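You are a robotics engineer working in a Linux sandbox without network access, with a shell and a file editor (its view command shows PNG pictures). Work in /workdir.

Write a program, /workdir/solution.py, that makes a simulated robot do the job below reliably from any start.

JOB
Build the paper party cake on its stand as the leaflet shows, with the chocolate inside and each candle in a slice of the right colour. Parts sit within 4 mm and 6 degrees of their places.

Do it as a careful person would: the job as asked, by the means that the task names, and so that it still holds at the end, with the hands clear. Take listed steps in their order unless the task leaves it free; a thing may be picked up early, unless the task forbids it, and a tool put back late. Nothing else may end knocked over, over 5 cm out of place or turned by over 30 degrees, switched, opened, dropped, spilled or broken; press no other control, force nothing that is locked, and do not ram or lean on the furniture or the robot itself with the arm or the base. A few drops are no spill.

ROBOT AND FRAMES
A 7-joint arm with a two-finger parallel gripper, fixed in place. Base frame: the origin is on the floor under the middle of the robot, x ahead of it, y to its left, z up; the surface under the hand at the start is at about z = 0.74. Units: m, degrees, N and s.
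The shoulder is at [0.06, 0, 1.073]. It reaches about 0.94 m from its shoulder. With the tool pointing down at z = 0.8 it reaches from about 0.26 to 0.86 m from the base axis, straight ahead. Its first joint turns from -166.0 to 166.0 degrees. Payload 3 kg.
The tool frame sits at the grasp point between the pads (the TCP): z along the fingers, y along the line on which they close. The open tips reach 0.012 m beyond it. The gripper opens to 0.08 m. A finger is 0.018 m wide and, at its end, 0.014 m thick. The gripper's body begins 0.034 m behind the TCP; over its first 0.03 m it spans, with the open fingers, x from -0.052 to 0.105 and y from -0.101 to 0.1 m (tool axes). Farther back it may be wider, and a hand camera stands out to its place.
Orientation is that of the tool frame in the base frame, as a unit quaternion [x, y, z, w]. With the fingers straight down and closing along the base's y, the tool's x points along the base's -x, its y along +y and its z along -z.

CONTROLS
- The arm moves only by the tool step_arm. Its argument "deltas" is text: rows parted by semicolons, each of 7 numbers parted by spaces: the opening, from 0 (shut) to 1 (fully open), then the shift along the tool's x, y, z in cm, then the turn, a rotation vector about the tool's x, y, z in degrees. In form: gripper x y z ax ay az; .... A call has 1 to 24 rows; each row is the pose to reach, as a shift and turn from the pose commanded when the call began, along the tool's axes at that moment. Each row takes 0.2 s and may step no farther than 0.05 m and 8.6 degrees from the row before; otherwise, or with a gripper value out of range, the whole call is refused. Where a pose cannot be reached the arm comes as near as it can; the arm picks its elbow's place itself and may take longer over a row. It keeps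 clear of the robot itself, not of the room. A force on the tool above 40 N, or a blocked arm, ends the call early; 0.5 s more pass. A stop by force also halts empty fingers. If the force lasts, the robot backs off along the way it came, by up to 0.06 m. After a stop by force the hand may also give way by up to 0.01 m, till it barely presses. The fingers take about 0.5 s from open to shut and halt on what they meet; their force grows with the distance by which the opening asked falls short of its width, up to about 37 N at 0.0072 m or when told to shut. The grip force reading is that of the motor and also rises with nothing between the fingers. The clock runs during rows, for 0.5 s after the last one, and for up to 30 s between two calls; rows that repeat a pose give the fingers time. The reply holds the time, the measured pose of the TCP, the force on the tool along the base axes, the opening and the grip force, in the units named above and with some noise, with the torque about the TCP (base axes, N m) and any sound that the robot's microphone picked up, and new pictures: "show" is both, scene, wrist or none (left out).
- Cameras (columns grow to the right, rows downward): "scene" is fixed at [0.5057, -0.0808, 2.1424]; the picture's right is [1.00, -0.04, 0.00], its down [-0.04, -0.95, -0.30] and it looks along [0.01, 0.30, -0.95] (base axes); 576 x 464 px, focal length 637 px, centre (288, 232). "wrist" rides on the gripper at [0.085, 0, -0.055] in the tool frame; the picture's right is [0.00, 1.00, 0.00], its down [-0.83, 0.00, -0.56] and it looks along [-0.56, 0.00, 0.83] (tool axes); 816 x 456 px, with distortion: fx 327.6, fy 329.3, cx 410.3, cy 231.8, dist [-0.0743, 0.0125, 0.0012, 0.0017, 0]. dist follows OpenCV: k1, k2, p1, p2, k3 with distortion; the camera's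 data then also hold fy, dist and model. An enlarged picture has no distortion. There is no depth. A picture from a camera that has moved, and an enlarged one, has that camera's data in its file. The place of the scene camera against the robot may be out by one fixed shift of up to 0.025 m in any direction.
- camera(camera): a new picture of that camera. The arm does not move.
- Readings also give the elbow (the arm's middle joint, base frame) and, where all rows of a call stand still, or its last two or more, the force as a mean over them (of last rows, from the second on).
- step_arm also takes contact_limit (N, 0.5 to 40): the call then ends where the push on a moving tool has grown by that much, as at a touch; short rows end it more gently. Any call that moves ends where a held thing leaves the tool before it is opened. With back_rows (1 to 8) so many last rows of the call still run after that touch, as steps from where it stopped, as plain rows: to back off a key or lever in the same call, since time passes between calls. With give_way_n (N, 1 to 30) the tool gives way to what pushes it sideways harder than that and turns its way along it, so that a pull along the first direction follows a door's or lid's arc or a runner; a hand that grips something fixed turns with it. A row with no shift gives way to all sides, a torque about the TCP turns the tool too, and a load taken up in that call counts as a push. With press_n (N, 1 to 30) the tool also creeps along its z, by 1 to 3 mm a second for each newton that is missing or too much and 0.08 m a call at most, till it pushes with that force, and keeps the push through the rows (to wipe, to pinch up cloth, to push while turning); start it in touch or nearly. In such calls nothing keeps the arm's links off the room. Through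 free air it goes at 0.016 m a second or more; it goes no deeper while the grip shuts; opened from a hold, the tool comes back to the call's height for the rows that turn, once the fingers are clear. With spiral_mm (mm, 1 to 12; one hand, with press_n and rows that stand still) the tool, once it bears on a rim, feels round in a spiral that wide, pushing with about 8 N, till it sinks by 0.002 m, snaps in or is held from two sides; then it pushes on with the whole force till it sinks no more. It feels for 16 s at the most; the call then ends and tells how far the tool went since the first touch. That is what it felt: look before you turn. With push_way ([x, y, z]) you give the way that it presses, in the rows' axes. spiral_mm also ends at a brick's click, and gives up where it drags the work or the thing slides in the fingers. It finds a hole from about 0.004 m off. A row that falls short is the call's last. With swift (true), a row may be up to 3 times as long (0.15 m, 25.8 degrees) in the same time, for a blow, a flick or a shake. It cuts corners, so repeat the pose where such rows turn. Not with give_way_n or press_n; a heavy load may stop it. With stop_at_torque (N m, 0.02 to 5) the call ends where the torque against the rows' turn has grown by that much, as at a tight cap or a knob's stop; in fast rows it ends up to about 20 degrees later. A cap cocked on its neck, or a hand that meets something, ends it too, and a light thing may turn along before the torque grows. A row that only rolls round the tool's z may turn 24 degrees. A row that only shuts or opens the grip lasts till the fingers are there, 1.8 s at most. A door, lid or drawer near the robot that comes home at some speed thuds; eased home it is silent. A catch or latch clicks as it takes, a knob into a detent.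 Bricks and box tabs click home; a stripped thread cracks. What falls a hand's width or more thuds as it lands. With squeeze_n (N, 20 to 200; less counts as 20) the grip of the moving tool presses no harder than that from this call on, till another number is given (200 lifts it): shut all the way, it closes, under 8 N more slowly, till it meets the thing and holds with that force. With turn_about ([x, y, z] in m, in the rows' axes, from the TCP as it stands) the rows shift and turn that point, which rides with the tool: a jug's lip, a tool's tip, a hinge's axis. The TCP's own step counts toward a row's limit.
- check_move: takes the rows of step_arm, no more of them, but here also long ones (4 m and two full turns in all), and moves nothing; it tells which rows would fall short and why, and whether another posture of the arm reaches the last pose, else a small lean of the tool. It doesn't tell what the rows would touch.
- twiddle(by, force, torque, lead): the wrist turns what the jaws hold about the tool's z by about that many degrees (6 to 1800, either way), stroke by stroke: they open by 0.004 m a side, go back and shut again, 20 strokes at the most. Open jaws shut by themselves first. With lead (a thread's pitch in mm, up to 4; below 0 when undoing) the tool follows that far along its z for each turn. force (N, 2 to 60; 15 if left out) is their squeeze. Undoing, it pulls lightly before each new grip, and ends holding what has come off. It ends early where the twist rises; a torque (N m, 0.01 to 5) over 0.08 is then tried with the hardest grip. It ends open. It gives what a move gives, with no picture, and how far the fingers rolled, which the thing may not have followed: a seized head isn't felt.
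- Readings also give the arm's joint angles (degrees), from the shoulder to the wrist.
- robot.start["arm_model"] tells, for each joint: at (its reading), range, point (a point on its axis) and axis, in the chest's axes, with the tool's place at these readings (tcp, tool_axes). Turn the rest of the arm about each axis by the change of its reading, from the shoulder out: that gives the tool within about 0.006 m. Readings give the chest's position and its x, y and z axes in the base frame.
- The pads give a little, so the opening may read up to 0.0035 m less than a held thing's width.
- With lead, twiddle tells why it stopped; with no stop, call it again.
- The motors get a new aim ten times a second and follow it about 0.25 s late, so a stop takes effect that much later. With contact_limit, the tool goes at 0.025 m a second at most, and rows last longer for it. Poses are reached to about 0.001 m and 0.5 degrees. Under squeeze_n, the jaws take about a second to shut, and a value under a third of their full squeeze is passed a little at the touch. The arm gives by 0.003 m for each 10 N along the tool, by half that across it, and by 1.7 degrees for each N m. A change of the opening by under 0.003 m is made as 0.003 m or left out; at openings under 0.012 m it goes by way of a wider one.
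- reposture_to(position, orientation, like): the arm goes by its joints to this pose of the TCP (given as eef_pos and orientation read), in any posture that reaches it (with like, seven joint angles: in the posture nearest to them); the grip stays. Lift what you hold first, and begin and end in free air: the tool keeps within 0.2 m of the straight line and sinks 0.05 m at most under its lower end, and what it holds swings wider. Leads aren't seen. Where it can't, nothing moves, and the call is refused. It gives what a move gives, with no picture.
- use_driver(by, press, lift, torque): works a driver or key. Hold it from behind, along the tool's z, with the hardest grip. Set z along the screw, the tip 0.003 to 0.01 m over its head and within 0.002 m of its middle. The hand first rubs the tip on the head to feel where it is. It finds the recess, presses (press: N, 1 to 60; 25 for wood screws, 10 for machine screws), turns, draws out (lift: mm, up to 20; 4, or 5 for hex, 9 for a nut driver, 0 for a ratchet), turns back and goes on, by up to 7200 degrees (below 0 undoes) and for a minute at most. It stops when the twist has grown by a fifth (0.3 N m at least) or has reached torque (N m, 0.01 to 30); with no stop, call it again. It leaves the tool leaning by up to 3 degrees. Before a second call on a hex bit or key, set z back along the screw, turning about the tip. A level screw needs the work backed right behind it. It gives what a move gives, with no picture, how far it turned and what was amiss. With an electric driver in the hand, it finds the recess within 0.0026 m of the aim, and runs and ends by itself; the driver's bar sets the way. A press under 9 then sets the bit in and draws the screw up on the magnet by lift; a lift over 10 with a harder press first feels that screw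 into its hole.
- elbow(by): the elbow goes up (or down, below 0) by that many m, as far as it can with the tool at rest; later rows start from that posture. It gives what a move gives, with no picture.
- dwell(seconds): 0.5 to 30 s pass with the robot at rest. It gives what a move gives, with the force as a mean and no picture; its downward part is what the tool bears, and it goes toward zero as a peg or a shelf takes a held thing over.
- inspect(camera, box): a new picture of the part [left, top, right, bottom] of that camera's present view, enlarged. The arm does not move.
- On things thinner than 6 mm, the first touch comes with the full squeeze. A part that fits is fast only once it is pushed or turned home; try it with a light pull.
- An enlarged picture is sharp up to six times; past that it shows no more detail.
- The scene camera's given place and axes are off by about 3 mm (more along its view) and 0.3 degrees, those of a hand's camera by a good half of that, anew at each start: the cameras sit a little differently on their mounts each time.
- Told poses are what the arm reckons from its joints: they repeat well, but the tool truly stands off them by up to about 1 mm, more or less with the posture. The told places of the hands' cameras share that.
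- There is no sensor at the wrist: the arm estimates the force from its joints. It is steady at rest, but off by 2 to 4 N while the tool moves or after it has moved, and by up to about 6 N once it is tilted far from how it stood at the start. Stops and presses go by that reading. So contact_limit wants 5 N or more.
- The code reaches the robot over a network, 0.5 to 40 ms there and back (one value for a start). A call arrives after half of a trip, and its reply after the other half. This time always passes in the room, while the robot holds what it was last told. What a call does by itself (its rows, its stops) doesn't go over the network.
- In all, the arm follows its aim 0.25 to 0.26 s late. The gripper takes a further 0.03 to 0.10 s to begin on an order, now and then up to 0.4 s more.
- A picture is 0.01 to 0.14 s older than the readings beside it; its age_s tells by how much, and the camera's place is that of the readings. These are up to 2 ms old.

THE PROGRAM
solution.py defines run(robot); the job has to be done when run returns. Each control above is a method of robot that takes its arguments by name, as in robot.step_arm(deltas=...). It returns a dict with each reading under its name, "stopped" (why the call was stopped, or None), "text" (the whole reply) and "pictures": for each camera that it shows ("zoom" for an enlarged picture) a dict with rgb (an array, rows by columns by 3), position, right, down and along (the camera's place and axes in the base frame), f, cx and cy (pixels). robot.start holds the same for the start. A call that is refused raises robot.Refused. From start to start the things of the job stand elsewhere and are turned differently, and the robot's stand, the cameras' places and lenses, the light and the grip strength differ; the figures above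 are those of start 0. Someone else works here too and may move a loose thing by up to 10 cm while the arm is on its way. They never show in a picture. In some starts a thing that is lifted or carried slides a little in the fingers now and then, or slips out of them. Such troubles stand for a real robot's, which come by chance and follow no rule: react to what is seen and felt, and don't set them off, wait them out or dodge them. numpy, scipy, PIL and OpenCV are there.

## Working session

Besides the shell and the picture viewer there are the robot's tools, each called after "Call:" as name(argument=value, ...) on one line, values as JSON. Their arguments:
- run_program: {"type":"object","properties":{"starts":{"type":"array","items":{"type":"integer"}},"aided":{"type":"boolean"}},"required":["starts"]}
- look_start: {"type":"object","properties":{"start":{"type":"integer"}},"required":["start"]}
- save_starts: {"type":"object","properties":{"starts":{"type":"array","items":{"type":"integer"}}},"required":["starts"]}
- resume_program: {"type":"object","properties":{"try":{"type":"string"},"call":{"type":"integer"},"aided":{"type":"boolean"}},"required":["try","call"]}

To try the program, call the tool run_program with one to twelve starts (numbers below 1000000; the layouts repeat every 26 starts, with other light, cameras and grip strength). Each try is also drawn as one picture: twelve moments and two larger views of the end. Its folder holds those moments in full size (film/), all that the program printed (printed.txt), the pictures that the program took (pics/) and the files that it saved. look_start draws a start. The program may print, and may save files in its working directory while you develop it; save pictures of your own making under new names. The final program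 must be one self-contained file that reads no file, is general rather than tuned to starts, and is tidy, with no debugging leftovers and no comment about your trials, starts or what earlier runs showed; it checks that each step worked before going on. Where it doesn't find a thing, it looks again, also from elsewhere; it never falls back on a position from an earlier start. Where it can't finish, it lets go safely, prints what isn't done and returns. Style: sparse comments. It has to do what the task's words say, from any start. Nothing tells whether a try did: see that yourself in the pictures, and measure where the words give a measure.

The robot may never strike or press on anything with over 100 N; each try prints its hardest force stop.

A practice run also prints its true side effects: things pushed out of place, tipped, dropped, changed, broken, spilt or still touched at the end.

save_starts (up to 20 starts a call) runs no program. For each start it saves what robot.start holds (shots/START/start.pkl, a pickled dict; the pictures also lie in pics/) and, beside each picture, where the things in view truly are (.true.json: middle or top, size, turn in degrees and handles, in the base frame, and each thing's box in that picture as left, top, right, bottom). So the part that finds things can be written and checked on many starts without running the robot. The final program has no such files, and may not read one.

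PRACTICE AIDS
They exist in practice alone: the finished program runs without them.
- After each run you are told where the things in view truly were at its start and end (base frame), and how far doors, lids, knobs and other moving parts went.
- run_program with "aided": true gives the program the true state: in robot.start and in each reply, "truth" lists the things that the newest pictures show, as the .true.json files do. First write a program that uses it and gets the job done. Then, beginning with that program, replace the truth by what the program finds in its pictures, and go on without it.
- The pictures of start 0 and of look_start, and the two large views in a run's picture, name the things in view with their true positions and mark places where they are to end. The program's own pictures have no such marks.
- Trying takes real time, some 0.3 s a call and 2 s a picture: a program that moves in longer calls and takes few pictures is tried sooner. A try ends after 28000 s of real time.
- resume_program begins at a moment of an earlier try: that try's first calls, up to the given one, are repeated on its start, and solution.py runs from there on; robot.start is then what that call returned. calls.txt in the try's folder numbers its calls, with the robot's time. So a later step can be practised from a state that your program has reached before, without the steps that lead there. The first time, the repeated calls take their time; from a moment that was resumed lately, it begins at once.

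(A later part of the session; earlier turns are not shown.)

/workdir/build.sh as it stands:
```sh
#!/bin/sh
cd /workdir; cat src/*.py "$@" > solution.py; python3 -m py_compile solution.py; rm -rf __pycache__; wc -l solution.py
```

```bash
cd /workdir && cat src/f_table.py; cat /tmp/plan.py; cat dev/job_run.py
```

```text
# ---------------------------------------------------------------- what is where

BORNE_OUT = 0.6


class Thing:
    def __init__(self, kind, colour='', T=None):
        self.kind, self.colour, self.T = kind, colour, T
        self.shape = kind.shape  # as it is looked for
        self.seat = None  # its place in the cake, once it is there

    def __str__(self):
        return f'{self.colour} {self.kind.name}'.replace('gold candle', 'yellow candle')

    @property
    def hulls(self):
        return [apply(self.T, hull) for hull in self.kind.shape.hulls]

    @property
    def corners(self):
        return apply(self.T, self.kind.shape.corners)

    @property
    def solids(self):
        return self.kind.shape.solids_at(self.T)


class Table:
    """Finds the things, keeps their places, and moves the hand among them."""

    def __init__(self, arm):
        self.arm = arm
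        self.stand, self.mat, self.leaflet = Thing(STAND), Thing(MAT), Thing(LEAFLET)
        self.fixtures = [self.stand, self.mat, self.leaflet]
        self.parts = [Thing(kind, colour) for kind, colour, count in STEPS for _ in range(count)]
        self.held = self.in_hand = None
        self.gains = 1.0

    def things(self, but=()):
        return [thing for thing in self.fixtures + self.parts
                if thing.T is not None and thing is not self.held and thing not in but]

    def blockers(self, *but):
        return [planes for thing in self.things(but) for planes in thing.solids]

    def relief(self, *but):
        return Relief(self.mat.T, [hull for thing in self.things(but) for hull in thing.hulls])

    def missing(self):
        return [part for part in self.parts if part.T is None]

    def holders_at(self, T):
        return [thing for thing in self.fixtures if thing.kind is HOLDER and apart(thing.T, T) < 0.012]

    # -- moving about

    def body_room(self, relief, poses):
        twists = self.arm.posture(poses)[2] + self.arm.twist_middle
        wrists = poses @ np.array([turn('z', 180 - twist) for twist in twists])
        return np.minimum(relief.room(poses, BODY_SKIN), relief.room(wrists, WRIST_SKIN))

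    def awkwardness(self, relief, poses, opening):
        """A cost for standing in each pose, infinite where the hand would touch something or can't get."""
        cost = self.arm.strain(poses)
        able = np.isfinite(cost)
        if able.any():
            tips = relief.room(poses[able], finger_skin(opening)) < 0.8 * MM
            body = self.body_room(relief, poses[able])
            cost[able] += np.where(tips[Relief.TIGHT] | (body[Relief.FAIR] < 3 * MM), np.inf,
                                   4 * tips[Relief.FAIR] + tips[Relief.WIDE] + 3 * (body[Relief.WIDE] < 8 * MM))
        return cost

    def route(self, relief, goal):
        """Straight up, across as low as is safe, and straight down."""
        start = self.arm.aim
        load = finger_skin(max(self.arm.opening, self.arm.grip * WIDEST))
        if self.held:
            load = np.vstack([load, apply(self.in_hand, self.held.kind.skin)])
        lowest = min(apply(T, load)[:, 2].min() - T[2, 3] for T in (start, goal))
        least = max(min(start[2, 3], goal[2, 3]), self.mat.T[2, 3] + 0.052 - lowest)
        hub = pose(apply(self.mat.T, (0, -0.14, 0))) @ turn('z', heading(self.mat.T[:3, 1])) @ DOWN
        for corners in ([start, goal], [start, hub, goal]):
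            for height in least + np.r_[0:0.06:0.01, 0.06:0.32:0.02]:
                tops = [shifted(T, UP * max(height - T[2, 3], 0)) for T in corners]
                across = tops[:1] + [T for A, B in zip(tops, tops[1:]) for T in self.arm.between(A, B)]
                checked = np.array([T for A, B in zip(across, across[1:]) for T in self.arm.between(A, B, 0.012)] + tops)
                if (np.isfinite(self.arm.strain(checked, slack=1)).all()
                        and relief.room(checked, load)[Relief.WIDE].min() > 7 * MM
                        and self.body_room(relief, checked)[Relief.WIDE].min() > 8 * MM):
                    return self.arm.between(start, tops[0], 0.02) + across + tops[-1:] + self.arm.between(
                        tops[-1], goal, 0.02) + [goal]
        return None

    def run_path(self, path):
        stopped = self.arm.follow(path)
        if stopped:
            raise Obstacle(f'the move was stopped ({stopped})')
        self.arm.raise_elbow()

    def travel(self, goal):
        path = self.route(self.relief(), goal)
        if path is None:
            raise Setback('no clear way')
        self.run_path(path)

    def view_from_near(self, point, distance, aside=0, slope=65):
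        """Takes the camera where it sees the point, as nearly as it can from the asked side and slope."""
        outward = heading(point - self.arm.shoulder)
        options = np.array(list(itertools.product(range(-180, 180, 15), (0, -10, 10, -20), (1, 1.2, 1.5))))
        poses = np.array([self.arm.facing(point, distance * far, outward + aside + bearing, slope + steeper)
                          for bearing, steeper, far in options])
        relief = self.relief()
        cost = np.abs(options - (0, 0, 1)) @ (1 / 15, 1 / 6, 10) + self.awkwardness(relief, poses, WIDEST)
        for k in np.argsort(cost)[:12]:
            if np.isfinite(cost[k]) and (path := self.route(relief, poses[k])):
                self.run_path(path)
                return True
        return False

    # -- the fixed things

    def stand_spots(self, view):
        level = pose(self.arm.shoulder * (1, 1, 0) + UP * (TABLE_HEIGHT + MAT_THICKNESS + PLATE))
        found = spots(view, colour_masks(view)['pale'], level, (0.9, 0.9), COLOURS['pale'][3], 0.3)
        return [spot for spot in found if 0.35 < norm(spot - level[:3, 3]) < 0.85][:3]

    def spot_stand(self, view, spot):
        guesses = search(STAND.shape, view, [pose(spot) @ turn('z', a) for a in range(0, 60, 4)], 0.045, 2.5 * MM)
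        return max((fit(STAND.shape, view, T, doubt((4, 4, 6), (1, 1, 3)), reaches=(6, 4, 3, 2, 1.2, 0.7))
                    for T in guesses[:3]), key=lambda result: result[1])

    def find_stand(self):
        arm, pictures = self.arm, self.arm.robot.start['pictures']
        hints = [spot for name in ('wrist', 'scene') for spot in self.stand_spots(View(pictures[name]))]
        ahead = heading(arm.pose[:3, 3] - arm.shoulder)
        hints += [flat(ahead + a) * 0.65 + UP * TABLE_HEIGHT for a in (0, 40, -40, 80, -80)]
        for hint in hints:
            goal = arm.facing(hint, 0.42, heading(hint - arm.shoulder), 56)
            goal[2, 3] = max(goal[2, 3], TABLE_HEIGHT + 0.31)
            if not np.isfinite(arm.strain(goal[None])[0]):
                continue
            arm.raise_elbow()
            arm.move(goal, 0.03)
            view = arm.look()
            for spot in self.stand_spots(view):
                T, share = self.spot_stand(view, spot)
                if share > BORNE_OUT:
                    self.stand.T = level(T)
                    return view
        raise Stuck('the stand was not found')

    def lay_out(self, view):
        """Takes the mat's turn and the light's tint from a picture of the stand."""
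        floor = lookup(view.rgb, view.project(apply(self.stand.T, ring(20, 0, 40) * MM))[None])[0]
        tint = np.median(floor, axis=0)
        self.gains = STAND_TINT * tint.mean() / tint
        mask = colour_masks(view, self.gains)['mat'].astype(np.float32)
        (x0, y0, _), (x1, y1, _) = MAT.shape.corners.min(0), MAT.shape.corners.max(0)
        grid = cuboid(np.linspace(x0, x1, 40), np.linspace(y0, y1, 20), [-PLATE])
        self.stand.T = max((self.stand.T @ turn('z', a) for a in range(0, 360, 60)), key=lambda T: lookup(
            mask, view.project(apply(T, grid))[None], cv2.BORDER_CONSTANT).mean())
        self.mat.T = self.stand.T @ pose(-UP * PLATE)
        self.fixtures.append(Thing(OTHER_WORK, T=self.mat.T))

    def find_leaflet(self, view):
        behind = self.mat.T @ pose((0.05, 0.2, -MAT_THICKNESS))
        guesses = search(LEAFLET.shape, view, [behind @ turn('z', a) for a in range(-45, 46, 2)], 0.16, 4 * MM)
        T, share = max((fit(LEAFLET.shape, view, T, doubt((10, 10, 2), (0.5, 0.2, 3)), reaches=(8, 5, 3, 2, 1))
                        for T in guesses[:5]), key=lambda result: result[1])
        if share > 0.5:
            self.leaflet.T = T
        else:
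            self.fixtures += [Thing(LEAFLET, T=self.mat.T @ pose((x, 0.115, -MAT_THICKNESS))) for x in (-0.05, 0.2)]

    def calibrate(self):
        """Finds how the camera really sits on the hand, from views of the stand from all round."""
        rows, misses = [np.eye(12)[6:] / np.repeat((3 * MM, np.radians(0.3)), 3)[:, None]], [np.zeros(6)]
        scale = np.repeat((0.4 * MM, np.radians(0.12)), 3)
        for view_point in ((0.34, 0, 50), (0.26, -50, 85), (0.18, -95, 60), (0.18, -10, 50), (0.3, 45, 55),
                           (0.18, 100, 80), (0.22, 170, 70)):
            if not self.view_from_near(self.stand.T[:3, 3], *view_point):
                continue
            view = self.arm.look(self.stand.corners)
            T, share = self.spot_stand(view, self.stand.T[:3, 3])
            T = T @ turn('z', -60 * round(heading((inv(self.stand.T) @ T)[:2, 0]) / 60))
            if share > BORNE_OUT:
                T, _ = fit(STAND.shape, view, T, doubt((9, 9, 9), (3, 3, 3)), reaches=(1, 0.7, 0.5))
                R = view.T[:3, :3]
                moves = np.block([[R, np.cross(R.T, T[:3, 3] - view.eye).T], [np.zeros((3, 3)), R]])
                rows.append(np.hstack([np.eye(6), -moves]) / scale[:, None])
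                misses.append(difference(self.stand.T, T) / scale)
        if len(rows) < 4:
            raise Stuck('the stand was seen too seldom to set the camera by')
        rows.append(np.eye(12)[3:5] / np.radians(0.05))
        x = np.linalg.lstsq(np.vstack(rows), np.concatenate(misses + [np.zeros(2)]), rcond=None)[0]
        self.stand.T = level(nudged(self.stand.T, x[:6]))
        self.mat.T = self.stand.T @ pose(-UP * PLATE)
        self.arm.fix = nudged(np.eye(4), x[6:])

    # -- the loose parts

    def rests(self, kind, eye, spot, postures):
        """Poses in which a part may lie on that line of sight: on the mat, the table or the cake, or across the mat's edge."""
        frame = self.mat.T
        eye, spot = apply(inv(frame), [eye, spot])
        low, high = MAT.shape.corners.min(0)[:2], MAT.shape.corners.max(0)[:2]
        decks = {round(thing.corners[:, 2].max() - frame[2, 3], 3) for thing in self.parts if thing.seat and thing.kind is SLICE}
        poses = []
        for posture in postures:
            middle = apply(posture, UP * 0.6 * kind.height)
            rise = middle[2] - apply(posture, kind.shape.corners)[:, 2].min()
            for deck in (0, PLATE, *sorted(decks)[:1]):
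                place = (eye + (spot - eye) * (deck + rise - eye[2]) / (spot[2] - eye[2]))[:2]
                beyond = np.r_[place - high, low - place]
                if deck:
                    ways = [(np.eye(4), deck)] * int(norm(place) < 0.09)
                else:
                    ways = ([(np.eye(4), 0)] * int(beyond.max() < 0.02)
                            + [(np.eye(4), -MAT_THICKNESS)] * int(beyond.max() > -0.01)
                            + [(turn('z', 90 * k) @ turn('y', lean), -MAT_THICKNESS) for k in range(4)
                               for lean in (12, 24) if abs(beyond[k]) < 0.045 and not kind.housed])
                yaws = range(0, 360, 10) if kind is SLICE or tilt(posture) > 1 else [0]
                for (lean, ground), yaw in itertools.product(ways, yaws):
                    T = lean @ turn('z', yaw) @ posture
                    foot = place - T[:2, 2] * 0.6 * kind.height
                    poses.append(frame @ shifted(T, (*foot, ground - apply(T, kind.shape.corners)[:, 2].min())))
        return poses

    def locate(self, kind, view, spot):
        """The share borne out, pose and shape of the best fit there: standing, or else fallen."""
        blockers = self.blockers()
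        near = [planes for thing in self.things() if norm(thing.T[:3, 3] - spot) < 0.15 for planes in thing.solids]
        best = (0.0, None, None)
        for shape, postures in ((kind.housed or kind.shape, [np.eye(4)]), (kind.shape, kind.falls)):
            if best[0] < 0.75 and (guesses := self.rests(kind, view.eye, spot, postures)):
                for T in search(shape, view, guesses, 0.03, 1.5 * MM, near)[:4]:
                    spread = doubt((3, 3, 3), (6, 6, 6)) if askew(T) else doubt((3, 3, 1), (1.5, 1.5, 6))
                    T, share = fit(shape, view, T, spread, blockers)
                    best = max(best, (share, T, shape), key=lambda result: result[0])
        return best

    def coverage(self, view, mask, kind, T):
        """How much of the part's outline the mask fills."""
        inside = view.silhouette([apply(T, hull) for hull in kind.shape.hulls]) > 0
        return (mask & inside).sum() / max(inside.sum(), 1)

    def unexplained(self, view, colour):
        """Where no known thing can account for that colour."""
        plain = [self.mat] + [self.stand] * (colour != 'white')
        plain += [part for part in self.parts if part.seat and part.kind.give and colour in ('blue', 'gold')]
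        known = view.silhouette([hull for thing in self.things(plain) for hull in thing.hulls])
        return cv2.dilate(known, np.ones((5, 5), np.uint8)) == 0

    def scan(self):
        """Looks closely at each patch of colour that might be a missing part."""
        wide = self.arm.look()
        masks = colour_masks(wide, self.gains)
        frame = self.mat.T @ pose((0, -0.02, 0.025))
        for colour in ('pink', 'brown', 'white', 'blue', 'gold', 'teal'):
            patches = masks[colour] & self.unexplained(wide, colour)
            for spot in spots(wide, patches, frame, (0.5, 0.28), COLOURS[colour][3], 0.12)[:10]:
                wanted = {part.kind: part for part in self.missing()[::-1] if part.colour == colour}
                pixel = wide.project(spot[None])
                if (not wanted or unit(spot - wide.eye)[2] > -0.62 or not wide.shows(pixel, 25)[0]
                        or not lookup(self.unexplained(wide, colour).astype(np.uint8), pixel[None])[0, 0]):
                    continue
                view = self.arm.look(spot + cuboid((-48, 48), (-48, 48), (-25, 35)) * MM)
                share, T, shape, kind = max(((*self.locate(kind, view, spot), kind) for kind, shade, _ in STEPS
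                                             if shade == colour), key=lambda result: result[0])
                if (kind in wanted and share > BORNE_OUT and self.coverage(wide, masks[colour], kind, T) > 0.12
                        and all(apart(part.T, T) > 0.015 for part in self.things() if part in self.parts)):
                    wanted[kind].T, wanted[kind].shape = T, shape
                    if shape is kind.housed and not self.holders_at(T):
                        self.fixtures.append(Thing(HOLDER, T=level(T)))

    def survey(self, first=None):
        """Looks about, and again from other sides, until no part is missing."""
        points = [apply(self.mat.T, (x, -0.03, 0)) for x in (0.26, 0, -0.26)]
        if first is not None:
            points = [first] + sorted(points, key=lambda point: norm(point - first))
        for aside in (0, 60, -60):
            for point in points:
                if self.missing() and self.view_from_near(point, 0.34, aside, 65):
                    self.scan()

    def get_bearings(self):
        view = self.find_stand()
        self.lay_out(view)
        self.find_leaflet(view)
        self.calibrate()
        self.survey()


exec(open('/workdir/dev/lib.py').read())
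class R0:
    def __init__(s,st): s.start=st
def world(k):
    d=rundir(k); W=pickle.load(open(d+'/world.pkl','rb')); b=Builder(Arm(R0(start(k))))
    th=W['things']; n=len(b.parts)
    b.stand.T,b.mat.T,b.leaflet.T=[t[2] for t in th[:3]]
    b.fixtures+= [Thing(KINDS[a],c,T) for a,c,T in th[3:-n]]
    for p,t in zip(b.parts,th[-n:]): p.T=t[2]
    return b
def simulate(b):
    out=[]
    for kind,colour,count in STEPS:
        for _ in range(count+4):
            todo=[p for p in b.parts if (p.kind,p.colour)==(kind,colour) and not p.seat]
            if not todo: break
            try:
                c,p,g,w=b.choose(todo); b.held=p; rel=b.relief()
                for n,places in enumerate((b.seats,b.sockets,b.waysides)):
                    c2,seat,tool=b.best_landing(rel,p.kind,g,w,places(p))
                    if seat: break
                b.held=None
                if c>7 or n: out.append(f"{p.kind.name[:2]}{c:.0f}/{c2:.0f}p{np.degrees(np.arcsin(g[2,0])):.0f}"+('s' if w>0.06 else '')+['','>sock','>mat'][n])
                p.T=tool@inv(g); p.T[2,3]=b.place_of(seat)[2,3]
                if n==0: p.seat=seat
            except Setback as e:
                out.append(kind.name[:2]+'NONE'); p=todo[0]; p.seat=b.seats(p)[0]; p.T=b.place_of(p.seat)
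    return out
if __name__=='__main__':
  for k in map(int,sys.argv[1:]):
    t0=time.time(); print(k,*simulate(world(k)),'%.0fs'%(time.time()-t0),flush=True)
import pickle,time,traceback
class Tap:
    """records every reply"""
    def __init__(s,robot): s.r=robot; s.start=robot.start; s.Refused=robot.Refused; s.log=[]
    def __getattr__(s,name):
        def f(**kw):
            r=getattr(s.r,name)(**kw); q=dict(r)
            if q.get('pictures'): q['pictures']={c:dict(p,rgb=cv2.imencode('.png',p['rgb'])[1]) for c,p in q['pictures'].items()}
            s.log.append((name,kw,q))
            if name=='step_arm' and (r['stopped'] or 'contact_limit' in kw or r.get('sound')):
                note('step',kw.get('contact_limit'),'stop:',str(r['stopped'])[8:17] if 'as much as was asked' in str(r['stopped']) else r['stopped'],'F',np.round(r['force'],1),'z %.4f'%r['eef_pos'][2],'open %.1f'%(r['opening']*1000),r.get('sound') or '')
            return r
        return f
NOTES=[]
def note(*a): NOTES.append(f'[{len(TAP.log)}] '+' '.join(str(x) for x in a))
def _wrap(cls,name,after=None,before=None):
    g=getattr(cls,name)
    def f(self,*a,**k):
        b=before(self,*a,**k) if before else None
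        r=g(self,*a,**k)
        if after: after(self,r,b,*a,**k)
        return r
    setattr(cls,name,f)
def _d(A,B): d=difference(A,B); return f'{(d[:3]/MM).round(1)} {np.degrees(d[3:]).round(1)}'
_fit=fit; SH=[]; FITS=[]
def fit(shape,view,T,*a,**k):
    r=_fit(shape,view,T,*a,**k); SH.append(round(float(r[1]),2))
    FITS.append((len(TAP.log)-1,next((n for n,v in globals().items() if isinstance(v,Kind) and shape in (v.shape,v.housed)),'cake'),r[0],r[1],view.T)); return r
def _sh():
    s=SH[:] if len(SH)<5 else [SH[0],'..',max(SH)]; SH.clear(); return s
_wrap(Builder,'choose',lambda s,r,b,*a: note('CHOOSE',r[1],'cost %.1f'%r[0],'pitch %.0f'%np.degrees(np.arcsin(r[2][2,0])),'w %.0f'%(r[3]/MM),'tip %.1f'%(tip_height(r[2],r[3])/MM),'r %.2f'%np.hypot(*r[1].T[:2,3])))
_wrap(Builder,'sight',lambda s,r,b,p: note(' sight',_d(b,p.T),_sh()),lambda s,p:(SH.clear(),p.T)[1])
_wrap(Builder,'sight_held',lambda s,r,b,v: note(' held',_d(b,s.in_hand),_sh(),'open %.1f/%.1f'%(s.arm.opening/MM,s.arm.state['grip_force'])),lambda s,v:(SH.clear(),s.in_hand)[1])
_wrap(Builder,'sight_cake',lambda s,r,b,v,h=None: note(' cake',_d(b[0],s.stand.T),_d(b[1],h.T) if h in s.parts else '',_sh()),lambda s,v,h=None:(SH.clear(),(s.stand.T,h and h.T))[1])
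_wrap(Arm,'pinch',lambda s,r,b,*w: note(' pinch',r,'tries',(s.calls-b)//3,'%.1f/%.1fN'%(s.opening/MM,s.state['grip_force'])),lambda s,*w:s.calls)
_wrap(Builder,'lower',lambda s,r,b,*a: note(' left %.1f'%(r/MM)))
_wrap(Builder,'sits',lambda s,r,b,p,seat: note(' SITS',p,r,((inv(s.place_of(seat))@p.T)[:3,3]/MM).round(1),'tilt %.1f'%tilt(p.T),'yaw %.1f'%wrap(heading((inv(s.place_of(seat))@p.T)[:2,0])),_sh()))
_wrap(Builder,'get_bearings',lambda s,r,b: (note('fix',(s.arm.fix[:3,3]/MM).round(1),np.degrees(rotvec(s.arm.fix)).round(2),'stand',s.stand.T[:3,3],'missing',[str(p) for p in s.missing()]),
    pickle.dump(dict(fix=s.arm.fix,gains=s.gains,things=[(x.kind.name,x.colour,x.T) for x in s.fixtures+s.parts]),open('world.pkl','wb'))))
_print=print
def print(*a):
    note('PRINT',*a)
    if not a[0].startswith('Not done'): _print(f'[{len(TAP.log)}]',*a)
_run=run
def run(robot):
    global TAP,MOST_CALLS
    MOST_CALLS=DEV_CALLS
    np.set_printoptions(precision=4,suppress=True,linewidth=200)
    TAP=Tap(robot); t=time.process_time()
    try: _run(TAP)
    except Exception: print(traceback.format_exc()[-700:])
    finally:
        _print('calls',len(TAP.log),'cpu %.0f'%(time.process_time()-t),'clock',max([r.get('clock',0) for _,_,r in TAP.log]+[0]))
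        open('notes.txt','w').write('\n'.join(NOTES)+'\n')
        pickle.dump(dict(start=robot.start,log=TAP.log,fits=FITS),open('log.pkl','wb'))
DEV_CALLS=800
```

```bash
cd /workdir && cat src/b_shape.py src/c_vision.py; cat dev/lib.py dev/sub.py dev/show.py; cat /tmp/map.py; cat /tmp/t25.py
```

```text
# ---------------------------------------------------------------- shapes (drawn in mm, origin under the middle)

def planes_of(points, grow=0.0):
    planes = np.unique(ConvexHull(points).equations.round(7), axis=0)
    return planes - (0, 0, 0, grow)


def ring(r, z, n):
    a = np.arange(n) * 2 * np.pi / n
    return np.column_stack([r * np.cos(a), r * np.sin(a), np.full(n, float(z))])


def cuboid(x, y, z):
    return np.array(list(itertools.product(x, y, z)), float)


def skin_of(points, step):
    """Points spread over the convex hull of the given ones."""
    out = []
    for corners in points[ConvexHull(points).simplices]:
        n = int(norm(corners - np.roll(corners, 1, 0), axis=1).max() / step * 1.5) + 1
        out.append(np.array([(i, j, n - i - j) for i in range(n + 1) for j in range(n + 1 - i)]) / n @ corners)
    out = np.vstack([points, *out])
    return out[np.unique((out / step).round(), axis=0, return_index=True)[1]]


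class Shape:
    """Edges to fit to pictures, and convex bodies that hide and collide."""

    def __init__(self, smooth=False):
        self.smooth = smooth  # shows its outline only
        self.edges = np.zeros((0, 8))  # point, direction, weight, and +1 or -1 where the inner side is lighter or darker
        self.cones, self.solids, self.hulls = [], [], []

    def add(self, points, along, weight, inside):
        rows = np.column_stack([points * MM, along, np.tile((weight, inside), (len(points), 1))])
        self.edges = np.vstack([self.edges, rows])
        return self

    def line(self, a, b, weight=1.0, step=2.0, inside=0):
        a, b = np.array(a, float), np.array(b, float)
        n = max(int(round(norm(b - a) / step)), 2)
        points = a + (np.arange(n)[:, None] + 0.7) / (n + 0.4) * (b - a)
        return self.add(points, np.tile(unit(b - a), (n, 1)), weight, inside)

    def loop(self, corners, weight=1.0, step=2.0, inside=0):
        for a, b in zip(corners, np.roll(corners, -1, 0)):
            self.line(a, b, weight, step, inside)
        return self

    def circle(self, r, z, n, weight=1.0, x=0.0, arc=180.0, inside=0):
        a = np.radians(((np.arange(n) + 0.5) / n * 2 - 1) * arc)
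        points = np.column_stack([x + r * np.cos(a), r * np.sin(a), np.full(n, float(z))])
        return self.add(points, np.column_stack([-np.sin(a), np.cos(a), np.zeros(n)]), weight, inside)

    def cone(self, r0, z0, r1, z1, n, weight=1.0):
        for share in (np.arange(n) + 0.5) / n:
            self.cones.append(((r0 + share * (r1 - r0)) * MM, (z0 + share * (z1 - z0)) * MM, (r1 - r0) / (z1 - z0), weight))
        return self

    def solid(self, points, hides=True):
        self.hulls.append(np.array(points, float) * MM)
        if hides:
            self.solids.append(planes_of(self.hulls[-1], -0.2 * MM))
        return self

    def drum(self, *profile, hides=True):
        return self.solid(np.vstack([ring(r, z, 36 if r > 10 else 12) for r, z in profile]), hides)

    def join(self, other, T=np.eye(4)):
        self.edges = np.vstack([self.edges, np.column_stack(
            [apply(T, other.edges[:, :3]), other.edges[:, 3:6] @ T[:3, :3].T, other.edges[:, 6:]])])
        self.solids += [planes @ inv(T) for planes in other.solids]
        self.hulls += [apply(T, hull) for hull in other.hulls]
        return self

    @property
    def corners(self):
        return np.vstack(self.hulls)

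    @property
    def bulk(self):
        return self.edges[:, 6].sum() + 2 * sum(cone[3] for cone in self.cones)

    def solids_at(self, T):
        return [planes @ inv(T) for planes in self.solids]

    def outline(self, eye):
        """The fixed edges, with the contours that the round parts show to this eye."""
        rows = [self.edges]
        if self.cones:
            r, z, slope, weight = np.array(self.cones).T
            cos = (r + slope * (eye[2] - z)) / max(np.hypot(eye[0], eye[1]), 1e-6)
            for side in (-1, 1):
                a = np.arctan2(eye[1], eye[0]) + side * np.arccos(np.clip(cos, -1, 1))
                along = unit(np.column_stack([slope * np.cos(a), slope * np.sin(a), np.ones(len(a))]))
                rows.append(np.column_stack([r * np.cos(a), r * np.sin(a), z, along, weight, 0 * z])[np.abs(cos) < 0.95])
        return np.vstack(rows)


# ---------------------------------------------------------------- pictures and model fitting

class View:
    """A pinhole picture; T is the camera's pose (x right, y down, z along)."""

    def __init__(self, picture):
        axes = np.array([picture['right'], picture['down'], picture['along']], float).T
        u, _, vt = np.linalg.svd(axes)
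        self.T = pose(picture['position'], u @ vt)
        self.f, self.centre = picture['f'], np.array([picture['cx'], picture['cy']]) - 0.5
        rgb = np.ascontiguousarray(picture['rgb'][..., :3], np.uint8)
        self.valid = np.ones(rgb.shape[:2], bool)
        if picture.get('dist') is not None:
            lens = np.array([[self.f, 0, self.centre[0]], [0, picture['fy'], self.centre[1]], [0, 0, 1]])
            self.centre = self.centre + (50, 20)
            ideal = np.array([[self.f, 0, self.centre[0]], [0, self.f, self.centre[1]], [0, 0, 1]])
            size = (rgb.shape[1] + 100, rgb.shape[0] + 40)
            maps = cv2.initUndistortRectifyMap(lens, np.array(picture['dist'], float), None, ideal, size, cv2.CV_32FC1)
            self.valid = cv2.remap(np.ones(rgb.shape[:2], np.float32), *maps, cv2.INTER_LINEAR) > 0.99
            rgb = cv2.remap(rgb, *maps, cv2.INTER_CUBIC, borderMode=cv2.BORDER_REPLICATE)
        self.rgb = rgb
        self.size = np.array(rgb.shape[1::-1])
        self.blurs = {}
        self.hand = []

    @property
    def eye(self):
        return self.T[:3, 3]

    def project(self, points):
        c = apply(inv(self.T), points)
        return self.f * c[..., :2] / np.maximum(c[..., 2:], 1e-3) + self.centre

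    def depth(self, points):
        return (np.asarray(points) - self.eye) @ self.T[:3, 2]

    def shows(self, pixels, margin=3):
        inside = np.all((pixels >= margin) & (pixels < self.size - 1 - margin), -1)
        u, v = np.moveaxis(np.clip(pixels, 0, self.size - 1).astype(int), -1, 0)
        return inside & self.valid[v, u]

    def silhouette(self, hulls):
        mask = np.zeros(self.valid.shape, np.uint8)
        for hull in hulls:
            if (self.depth(hull) > 0.01).sum() > 2:
                cv2.fillConvexPoly(mask, cv2.convexHull(self.project(hull[self.depth(hull) > 0.01]).astype(np.int32)), 1)
        return mask

    def blurred(self, blur):
        """The picture on a scale that lifts dark contrasts."""
        if blur not in self.blurs:
            self.blurs[blur] = cv2.GaussianBlur(np.sqrt(self.rgb.astype(np.float32) + 20) * 20, (0, 0), 0.8 * blur)
        return self.blurs[blur]

    def edge_maps(self, shrink):
        """For eight directions, how near each pixel of the shrunken picture is to an edge across it."""
        image = cv2.resize(self.blurred(1), None, fx=shrink, fy=shrink, interpolation=cv2.INTER_AREA)
        gx, gy = (cv2.Sobel(image, cv2.CV_32F, *order) / 4 for order in ((1, 0), (0, 1)))
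        whole = np.sqrt((gx ** 2 + gy ** 2).sum(2)) + 1e-3
        maps = []
        for c, s in ring(1, 0, 16)[:8, :2].tolist():
            across = norm(gx * c + gy * s, axis=2)
            strength = np.clip((across - 4) / 22, 0, 1) ** 0.7 * (across / whole) ** 10
            maps.append(np.pad(cv2.GaussianBlur(strength, (0, 0), 0.7)[2:-2, 2:-2], 2))
        return np.array(maps)


def lookup(image, pixels, border=cv2.BORDER_REPLICATE):
    return cv2.remap(image, pixels.astype(np.float32), None, cv2.INTER_LINEAR, borderMode=border)


def hidden(eye, points, solids):
    """Which points a convex solid, given by its planes, hides from the eye."""
    out = np.zeros(len(points), bool)
    for planes in solids:
        rate = (points - eye) @ planes[:, :3].T
        cross = -(planes[:, :3] @ eye + planes[:, 3]) / np.where(np.abs(rate) < 1e-9, 1e-9, rate)
        out |= np.where(rate < -1e-9, cross, 0).max(1) < np.minimum(np.where(rate >= -1e-9, cross, 1).min(1), 1)
    return out


def visible_edges(view, shape, T, blockers=(), framed=True):
    """The shape's edge rows that the view can show, with their pixels and normals."""
    rows = shape.outline(apply(inv(T), view.eye))
    points = apply(T, rows[:, :3])
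    pixels = view.project(points)
    tangent = view.project(points + rows[:, 3:6] @ T[:3, :3].T * MM) - pixels
    depth = view.depth(points)
    keep = (depth > 0.02) & (norm(tangent, axis=1) * depth > 0.2 * view.f * MM)
    if framed:
        keep &= view.shows(pixels)
    beyond = points + (points - view.eye) * 0.3 * shape.smooth
    keep[keep] = ~hidden(view.eye, beyond[keep], shape.solids_at(T))
    keep[keep] = ~hidden(view.eye, points[keep], [*view.hand, *blockers])
    return rows[keep], pixels[keep], unit(tangent[keep])[:, ::-1] * (1, -1)


def find_edges(view, shape, T, reach, blockers=()):
    """Looks for the picture's edge across each visible edge point of the shape, within reach (m)."""
    rows, pixels, normal = visible_edges(view, shape, T, blockers)
    if len(rows) < 6:
        return None
    scale = view.f / np.median(view.depth(apply(T, rows[:, :3])))
    span = max(reach * scale, 2.0)
    blur = 1 if span < 9 else 2 if span < 20 else 3
    steps = np.arange(-int(span / blur * 1.5) - 2, int(span / blur * 1.5) + 3) * blur / 1.5
    lines = pixels[:, None] + steps[None, :, None] * normal[:, None]
    tangent = normal[:, None, ::-1] * (1, -1)
    profile = sum(lookup(view.blurred(blur), lines + k * blur * tangent) for k in (-2, 0, 2)) / 3
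    change = profile[:, 2:] - profile[:, :-2]
    slope = norm(change, axis=2) * (change.sum(2) * rows[:, 7:] >= 0)
    before, middle, after = slope[:, :-2], slope[:, 1:-1], slope[:, 2:]
    peaks = (middle >= before) & (middle > after) & (middle > 4)
    merit = np.where(peaks, np.minimum(middle, 80) ** 0.7 * np.exp(-(steps[2:-2] / span) ** 2 * 1.5), 0)
    best = merit.argmax(1)
    a, b, c = (m[np.arange(len(best)), best] for m in (before, middle, after))
    offset = steps[2:-2][best] + 0.5 * (a - c) / np.minimum(a - 2 * b + c, -1e-6) * blur / 1.5
    found = merit.max(1) > 0
    offset = np.where(found, offset, 0)
    return dict(local=rows[:, :3], target=pixels + offset[:, None] * normal, normal=normal, offset=offset,
                scale=scale, weight=rows[:, 6], trust=found * np.clip((b - 3) / 12, 0, 1))


def misfits(view, T, edges):
    """Distances (m) of the shape's edge points from the found edges, and how they change with the pose."""
    points = apply(T, edges['local'])
    pixels = view.project(points)
    xy = (pixels - view.centre) / view.f
    n = edges['normal']
    way = np.column_stack([n, -(n * xy).sum(1)]) @ view.T[:3, :3].T
    error = ((pixels - edges['target']) * n).sum(1) * view.depth(points) / view.f
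    return error, np.hstack([way, np.cross(points - T[:3, 3], way)])


def doubt(mm, degrees, frame=np.eye(4), arm=np.zeros(3)):
    """A pose's covariance, from spreads along the frame's axes; it turns about a point that lies arm behind it."""
    A = np.kron(np.eye(2), frame[:3, :3])
    A[:3, 3:] = np.cross(frame[:3, :3].T, arm).T
    return A @ np.diag(np.r_[np.array(mm) * MM, np.radians(degrees)] ** 2) @ A.T


def fit(shape, view, T, spread, blockers=(), reaches=(3, 2, 1.2, 0.7, 0.5)):
    """Moves the shape onto the picture's edges; returns its pose and the share of its edges that are borne out."""
    prior, stiffness = T, inv(spread)
    for reach in reaches:
        edges = find_edges(view, shape, T, reach * MM, blockers)
        if edges is None:
            return T, 0.0
        noise = max(0.3 * reach * MM, 0.6 / edges['scale'])
        for _ in range(3):
            error, J = misfits(view, T, edges)
            w = edges['weight'] * edges['trust'] / (noise ** 2 + error ** 2) / 3
            step = -np.linalg.solve(stiffness + J.T @ (J * w[:, None]),
                                    stiffness @ difference(prior, T) + J.T @ (w * error))
            T = nudged(T, step)
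    return T, support(shape, view, T, blockers)


def support(shape, view, T, blockers=()):
    edges = find_edges(view, shape, T, 0.6 * MM, blockers)
    if edges is None:
        return 0.0
    slack = max(0.25 * MM * edges['scale'], 0.9)
    good = edges['weight'] * edges['trust'] * np.exp(-0.5 * (edges['offset'] / slack) ** 2)
    return good.sum() / max(edges['weight'].sum(), 0.12 * shape.bulk)


def search(shape, view, guesses, radius, step, blockers=(), plane=np.eye(3)[:2]):
    """Slides each guessed pose about the plane, by up to radius; returns them at their best places, best first."""
    shrink = min(1.0, 1.2 * view.depth(guesses[0][:3, 3]) / (view.f * step))
    maps = view.edge_maps(shrink)
    line = np.arange(-round(radius / step), round(radius / step) + 1) * step
    shifts = np.array(list(itertools.product(line, line))) @ plane
    moved = (shifts @ view.T[:3, :3]).astype(np.float32)
    results = []
    for T in guesses:
        rows, _, normal = visible_edges(view, shape, T, blockers, framed=False)
        rows, normal = rows[::len(rows) // 120 + 1], normal[::len(rows) // 120 + 1]
        c = apply(inv(view.T) @ T, rows[:, :3]).astype(np.float32)[:, None] + moved
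        u, v = (np.clip((view.f * c[..., k] / c[..., 2] + view.centre[k] + 0.5) * shrink, 0, maps.shape[2 - k] - 1)
                .astype(int) for k in (0, 1))
        way = np.round(heading(normal.T) / 22.5).astype(int) % 8
        score = rows[:, 6] @ maps[way[:, None], v, u] / (rows[:, 6].sum() + 5)
        results.append((score.max(), shifted(T, shifts[score.argmax()])))
    return [T for _, T in sorted(results, key=lambda result: -result[0])]


import sys,pickle,json,glob,time,os
os.environ.setdefault('OMP_NUM_THREADS','1')
for f in sorted(glob.glob('/workdir/src/*.py')): exec(compile(open(f).read(),f,'exec'))
np.set_printoptions(precision=3,suppress=True,linewidth=200)
def V(f,fix=np.eye(4)):
    if f.endswith('.pkl'):
        r=pickle.load(open(f,'rb')); return View(list(r['pictures'].values())[0])
    p=json.load(open(f[:-4]+'.json')); p['rgb']=cv2.imread(f)[...,::-1]; return View(p)
def start(k): return pickle.load(open(f'/workdir/shots/{k}/start.pkl','rb'))
def truth(k): return json.load(open(f'/workdir/shots/{k}/pics/000_scene.true.json'))['things']
def draw(view,items,blockers=(),im=None,r=20):
    im=view.rgb.copy() if im is None else im
    for shape,T in items:
        e=find_edges(view,shape,T,0.6*MM,blockers)
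        if e is None: continue
        for p,t,o in zip(view.project(apply(T,e['local'])),e['trust'],e['offset']):
            cv2.circle(im,(int(p[0]*16),int(p[1]*16)),r,(0,0,255) if t>0.3 and abs(o)<max(1.2,.3*MM*e['scale']) else (255,0,0),-1,cv2.LINE_AA,4)
    return im
def sheet(ims,name,cols=2,flip=True,scale=1,labels=None):
    H=max(i.shape[0] for i in ims);W=max(i.shape[1] for i in ims)
    m=np.zeros((H*((len(ims)+cols-1)//cols),W*cols,3),np.uint8)
    for k,i in enumerate(ims):
        m[k//cols*H:k//cols*H+i.shape[0],k%cols*W:k%cols*W+i.shape[1]]=i[::-1,::-1] if flip else i
        if labels: cv2.putText(m,str(labels[k]),(k%cols*W+4,k//cols*H+int(16/scale)),0,.5/scale,(255,255,0),max(1,int(1/scale+.5)))
    cv2.imwrite(name,cv2.resize(m,None,fx=scale,fy=scale,interpolation=cv2.INTER_AREA)[...,::-1])
PAL=dict(pink=(255,120,200),brown=(140,70,20),teal=(0,255,255),gold=(255,220,0),white=(255,255,255),blue=(0,0,255),pale=(120,255,120),mat=(20,60,50))
def paint(view):
    im=np.zeros_like(view.rgb)
    for n,m in list(colour_masks(view).items())[::-1]: im[m]=PAL[n]
    return im
class Ended(Exception): pass
class Replay:
    """gives back the recorded replies in order"""
    class Refused(Exception): pass
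    def __init__(s,d):
        L=pickle.load(open(d+'/log.pkl','rb')); s.start=L['start']; s.log=L['log']; s.k=0
    def reply(s,k):
        r=dict(s.log[k][2])
        if r.get('pictures'): r['pictures']={c:dict(p,rgb=cv2.imdecode(p['rgb'],1)) for c,p in r['pictures'].items()}
        return r
    def __getattr__(s,name):
        def f(**kw):
            if s.k>=len(s.log) or s.log[s.k][0]!=name: raise Ended(f'call {s.k} {name}')
            s.k+=1; return s.reply(s.k-1)
        return f
NAMES={'cake slice box':'slice','paper candle':'candle','round tier box':'round tier box','foil-wrapped chocolate':'chocolate','round tier lid':'lid','small top tier':'top tier'}
KINDS={k.name:k for k in (STAND,HOLDER,LEAFLET,MAT,OTHER_WORK,SLICE,BOX,CHOCOLATE,LID,TOP,STAR,CANDLE)}
def middle(kind,T):
    c=kind.shape.corners; return apply(T,(c.min(0)+c.max(0))/2)
def rundir(k,pat='*'): return os.path.dirname(sorted(glob.glob(f'/workdir/runs/*_start{k}/world.pkl'))[-1])
def sub(p,*pairs):
    p='/workdir/src/'+p; s=open(p).read()
    for a,b in pairs:
        assert s.count(a)==1,(p,s.count(a),a[:60]); s=s.replace(a,b)
    open(p,'w').write(s)
def redef(p,name,text):
    """replaces the def of that name (up to the next def/class/comment at the same or lower indent)"""
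    import re
    p='/workdir/src/'+p; s=open(p).read()
    m=re.search(r'^( *)def '+name+r'\(.*\n(?:(?:\1 +\S.*)?\n)*',s,re.M); assert m,name
    old=m.group(0); tail=len(old)-len(old.rstrip('\n'))
    s=s[:m.start()]+(text.strip('\n')+'\n'*tail if text.strip() else '')+s[m.end():]; open(p,'w').write(s)
exec(open('/workdir/dev/lib.py').read())
def load(d):
    d=sorted(glob.glob(f'/workdir/runs/{d}'))[-1]; return pickle.load(open(d+'/log.pkl','rb'))
def view_at(L,n):
    r=L['log'][n][2]; p=list(r['pictures'].values())[0]; v=View(dict(p,rgb=cv2.imdecode(p['rgb'],1)))
    F=[f for f in L['fits'] if f[0]==n]
    if F: v.T=F[0][4]
    return v,F
if __name__=='__main__':
    L=load(sys.argv[1]); ims=[];lab=[]; raw='raw' in sys.argv
    for n in [int(a)-1 for a in sys.argv[2:] if a.isdigit()]:
        v,F=view_at(L,n); best={}
        for _,name,T,sh,_ in F:
            if name!='cake' and sh>best.get(name,(0,-1))[1]: best[name]=(T,sh)
        im=v.rgb if raw else draw(v,[(globals()[k].shape,T) for k,(T,sh) in best.items()])
        ims.append(cv2.resize(im,(816,456))); lab.append(f'{n+1} '+' '.join(f'{k} {s:.2f}' for k,(T,s) in best.items()))
    sheet(ims,'/tmp/a.png',cols=2,labels=lab,scale=0.8 if len(ims)>2 else 0.9)
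exec(open('/tmp/plan.py').read().split("if __name__")[0])
def mapim(b,S=0.8):
    im=np.full((int(620*S),int(1000*S),3),200,np.uint8)
    F=inv(b.mat.T)
    def px(P): q=apply(F,P); return np.column_stack([(q[:,0]/MM+500)*S,(380-q[:,1]/MM)*S]).astype(np.int32)
    for t in sorted(b.things(),key=lambda t:t.corners[:,2].max() if t.kind is not LEAFLET else 0.755):
        col=PAL.get(t.colour,(120,150,140) if t.kind is MAT else (90,90,90))
        for h in t.hulls: cv2.fillConvexPoly(im,cv2.convexHull(px(h)),col)
    for r in (0.8,0.85,0.9,0.95): cv2.polylines(im,[px(ring(r,0.75,200)+(0.06,0,0))],True,(255,0,0))
    return im
if __name__=='__main__':
    ks=list(map(int,sys.argv[1:])); ims=[]
    for k in ks:
        b=world(k); ims.append(mapim(b))
        print(k,'shoulder',b.arm.shoulder,[ (str(p),round(norm((p.T[:3,3]-b.arm.shoulder)[:2]),3),round(tilt(p.T))) for p in b.parts if norm((p.T[:3,3]-b.arm.shoulder)[:2])>0.76],b.missing())
    sheet(ims,'/tmp/a.png',cols=2,flip=False,labels=ks,scale=0.9)
exec(open('/tmp/plan.py').read().split("if __name__")[0])
for k in (19,21,5):
    b=world(k); part=max([p for p in b.parts if p.kind is SLICE and p.colour=='brown'],key=lambda p:norm(p.T[:2,3]))
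    relief=b.relief(*[p for p in b.parts if p.kind is SLICE]); print(k,(apply(inv(b.mat.T),part.T[:3,3])/MM).round(),'tilt',tilt(part.T).round(),'radial in part frame',wrap(heading(inv(part.T[:3,:3])@((part.T[:3,3]-b.arm.shoulder)*(1,1,0)))).round(), 'reach',b.arm.upper+b.arm.fore,b.arm.length,b.arm.offset)
    for n,(x,y,across,width) in enumerate(SLICE.grips+[(12.56,0,90,73.1)]):
      for flip in (0,180):
        best=[]
        for pitch in range(-80,81,10):
          for tip in (8,14,20,28):
            h=tip+np.abs(flat(pitch)[:2])@(12,9)
            P=(part.T@pose(np.array([x,y,h])*MM)@turn('z',across-90+flip)@DOWN@turn('y',pitch))[None]
            sp,be,tw=b.arm.posture(P)
            why=('b' if be[0]<=12 else '')+('t' if b.arm.twist_span-abs(tw[0])<=16 else '')+('F' if relief.room(P,finger_skin(width*MM+.01))[0,0]<.8*MM else '')+('B' if b.body_room(relief,P)[1,0]<3*MM else '')
            best.append((round(sp[0]/MM,1),pitch,tip,why))
        best=[x for x in sorted(best)[::-1] if not x[3]][:3]
        if best and best[0][0]>-15: print('   grip',n,flip,*[f'{a:.1f}mm p{p} tip{t}' for a,p,t,w in best],sep=' | ')
```

```bash
cd /workdir && export OMP_NUM_THREADS=1 && nproc && free -g | head -2 && ./build.sh dev/job_run.py && python3 /tmp/map.py 5 19 21 25
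```

```text
1
               total        used        free      shared  buff/cache   available
Mem:               3           0           3           0           0           3
1515 solution.py
5 shoulder [0.06  0.    1.073] [('pink slice', np.float64(0.778), 1), ('brown slice', np.float64(0.86), 15), ('gold chocolate', np.float64(0.8), 1), ('white lid', np.float64(0.768), 14), ('gold star', np.float64(0.76), 0), ('blue candle', np.float64(0.773), 1), ('yellow candle', np.float64(0.782), 1)] []
19 shoulder [0.06  0.    1.073] [('pink slice', np.float64(0.77), 1), ('brown slice', np.float64(0.876), 11), ('gold chocolate', np.float64(0.865), 1), ('pink top tier', np.float64(0.849), 0), ('gold star', np.float64(0.781), 0), ('blue candle', np.float64(0.783), 1), ('yellow candle', np.float64(0.795), 1), ('yellow candle', np.float64(0.809), 1)] []
21 shoulder [0.06  0.    1.073] [('brown slice', np.float64(0.788), 0), ('brown slice', np.float64(0.887), 10), ('gold chocolate', np.float64(0.841), 0), ('pink top tier', np.float64(0.872), 23), ('gold star', np.float64(0.781), 0), ('blue candle', np.float64(0.783), 0), ('yellow candle', np.float64(0.795), 0), ('yellow candle', np.float64(0.809), 0)] []
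25 shoulder [0.06  0.    1.073] [('brown slice', np.float64(0.799), 0), ('gold chocolate', np.float64(0.831), 0), ('pink top tier', np.float64(0.846), 0), ('gold star', np.float64(0.782), 0), ('blue candle', np.float64(0.785), 0), ('yellow candle', np.float64(0.796), 1), ('yellow candle', np.float64(0.811), 1)] []
```

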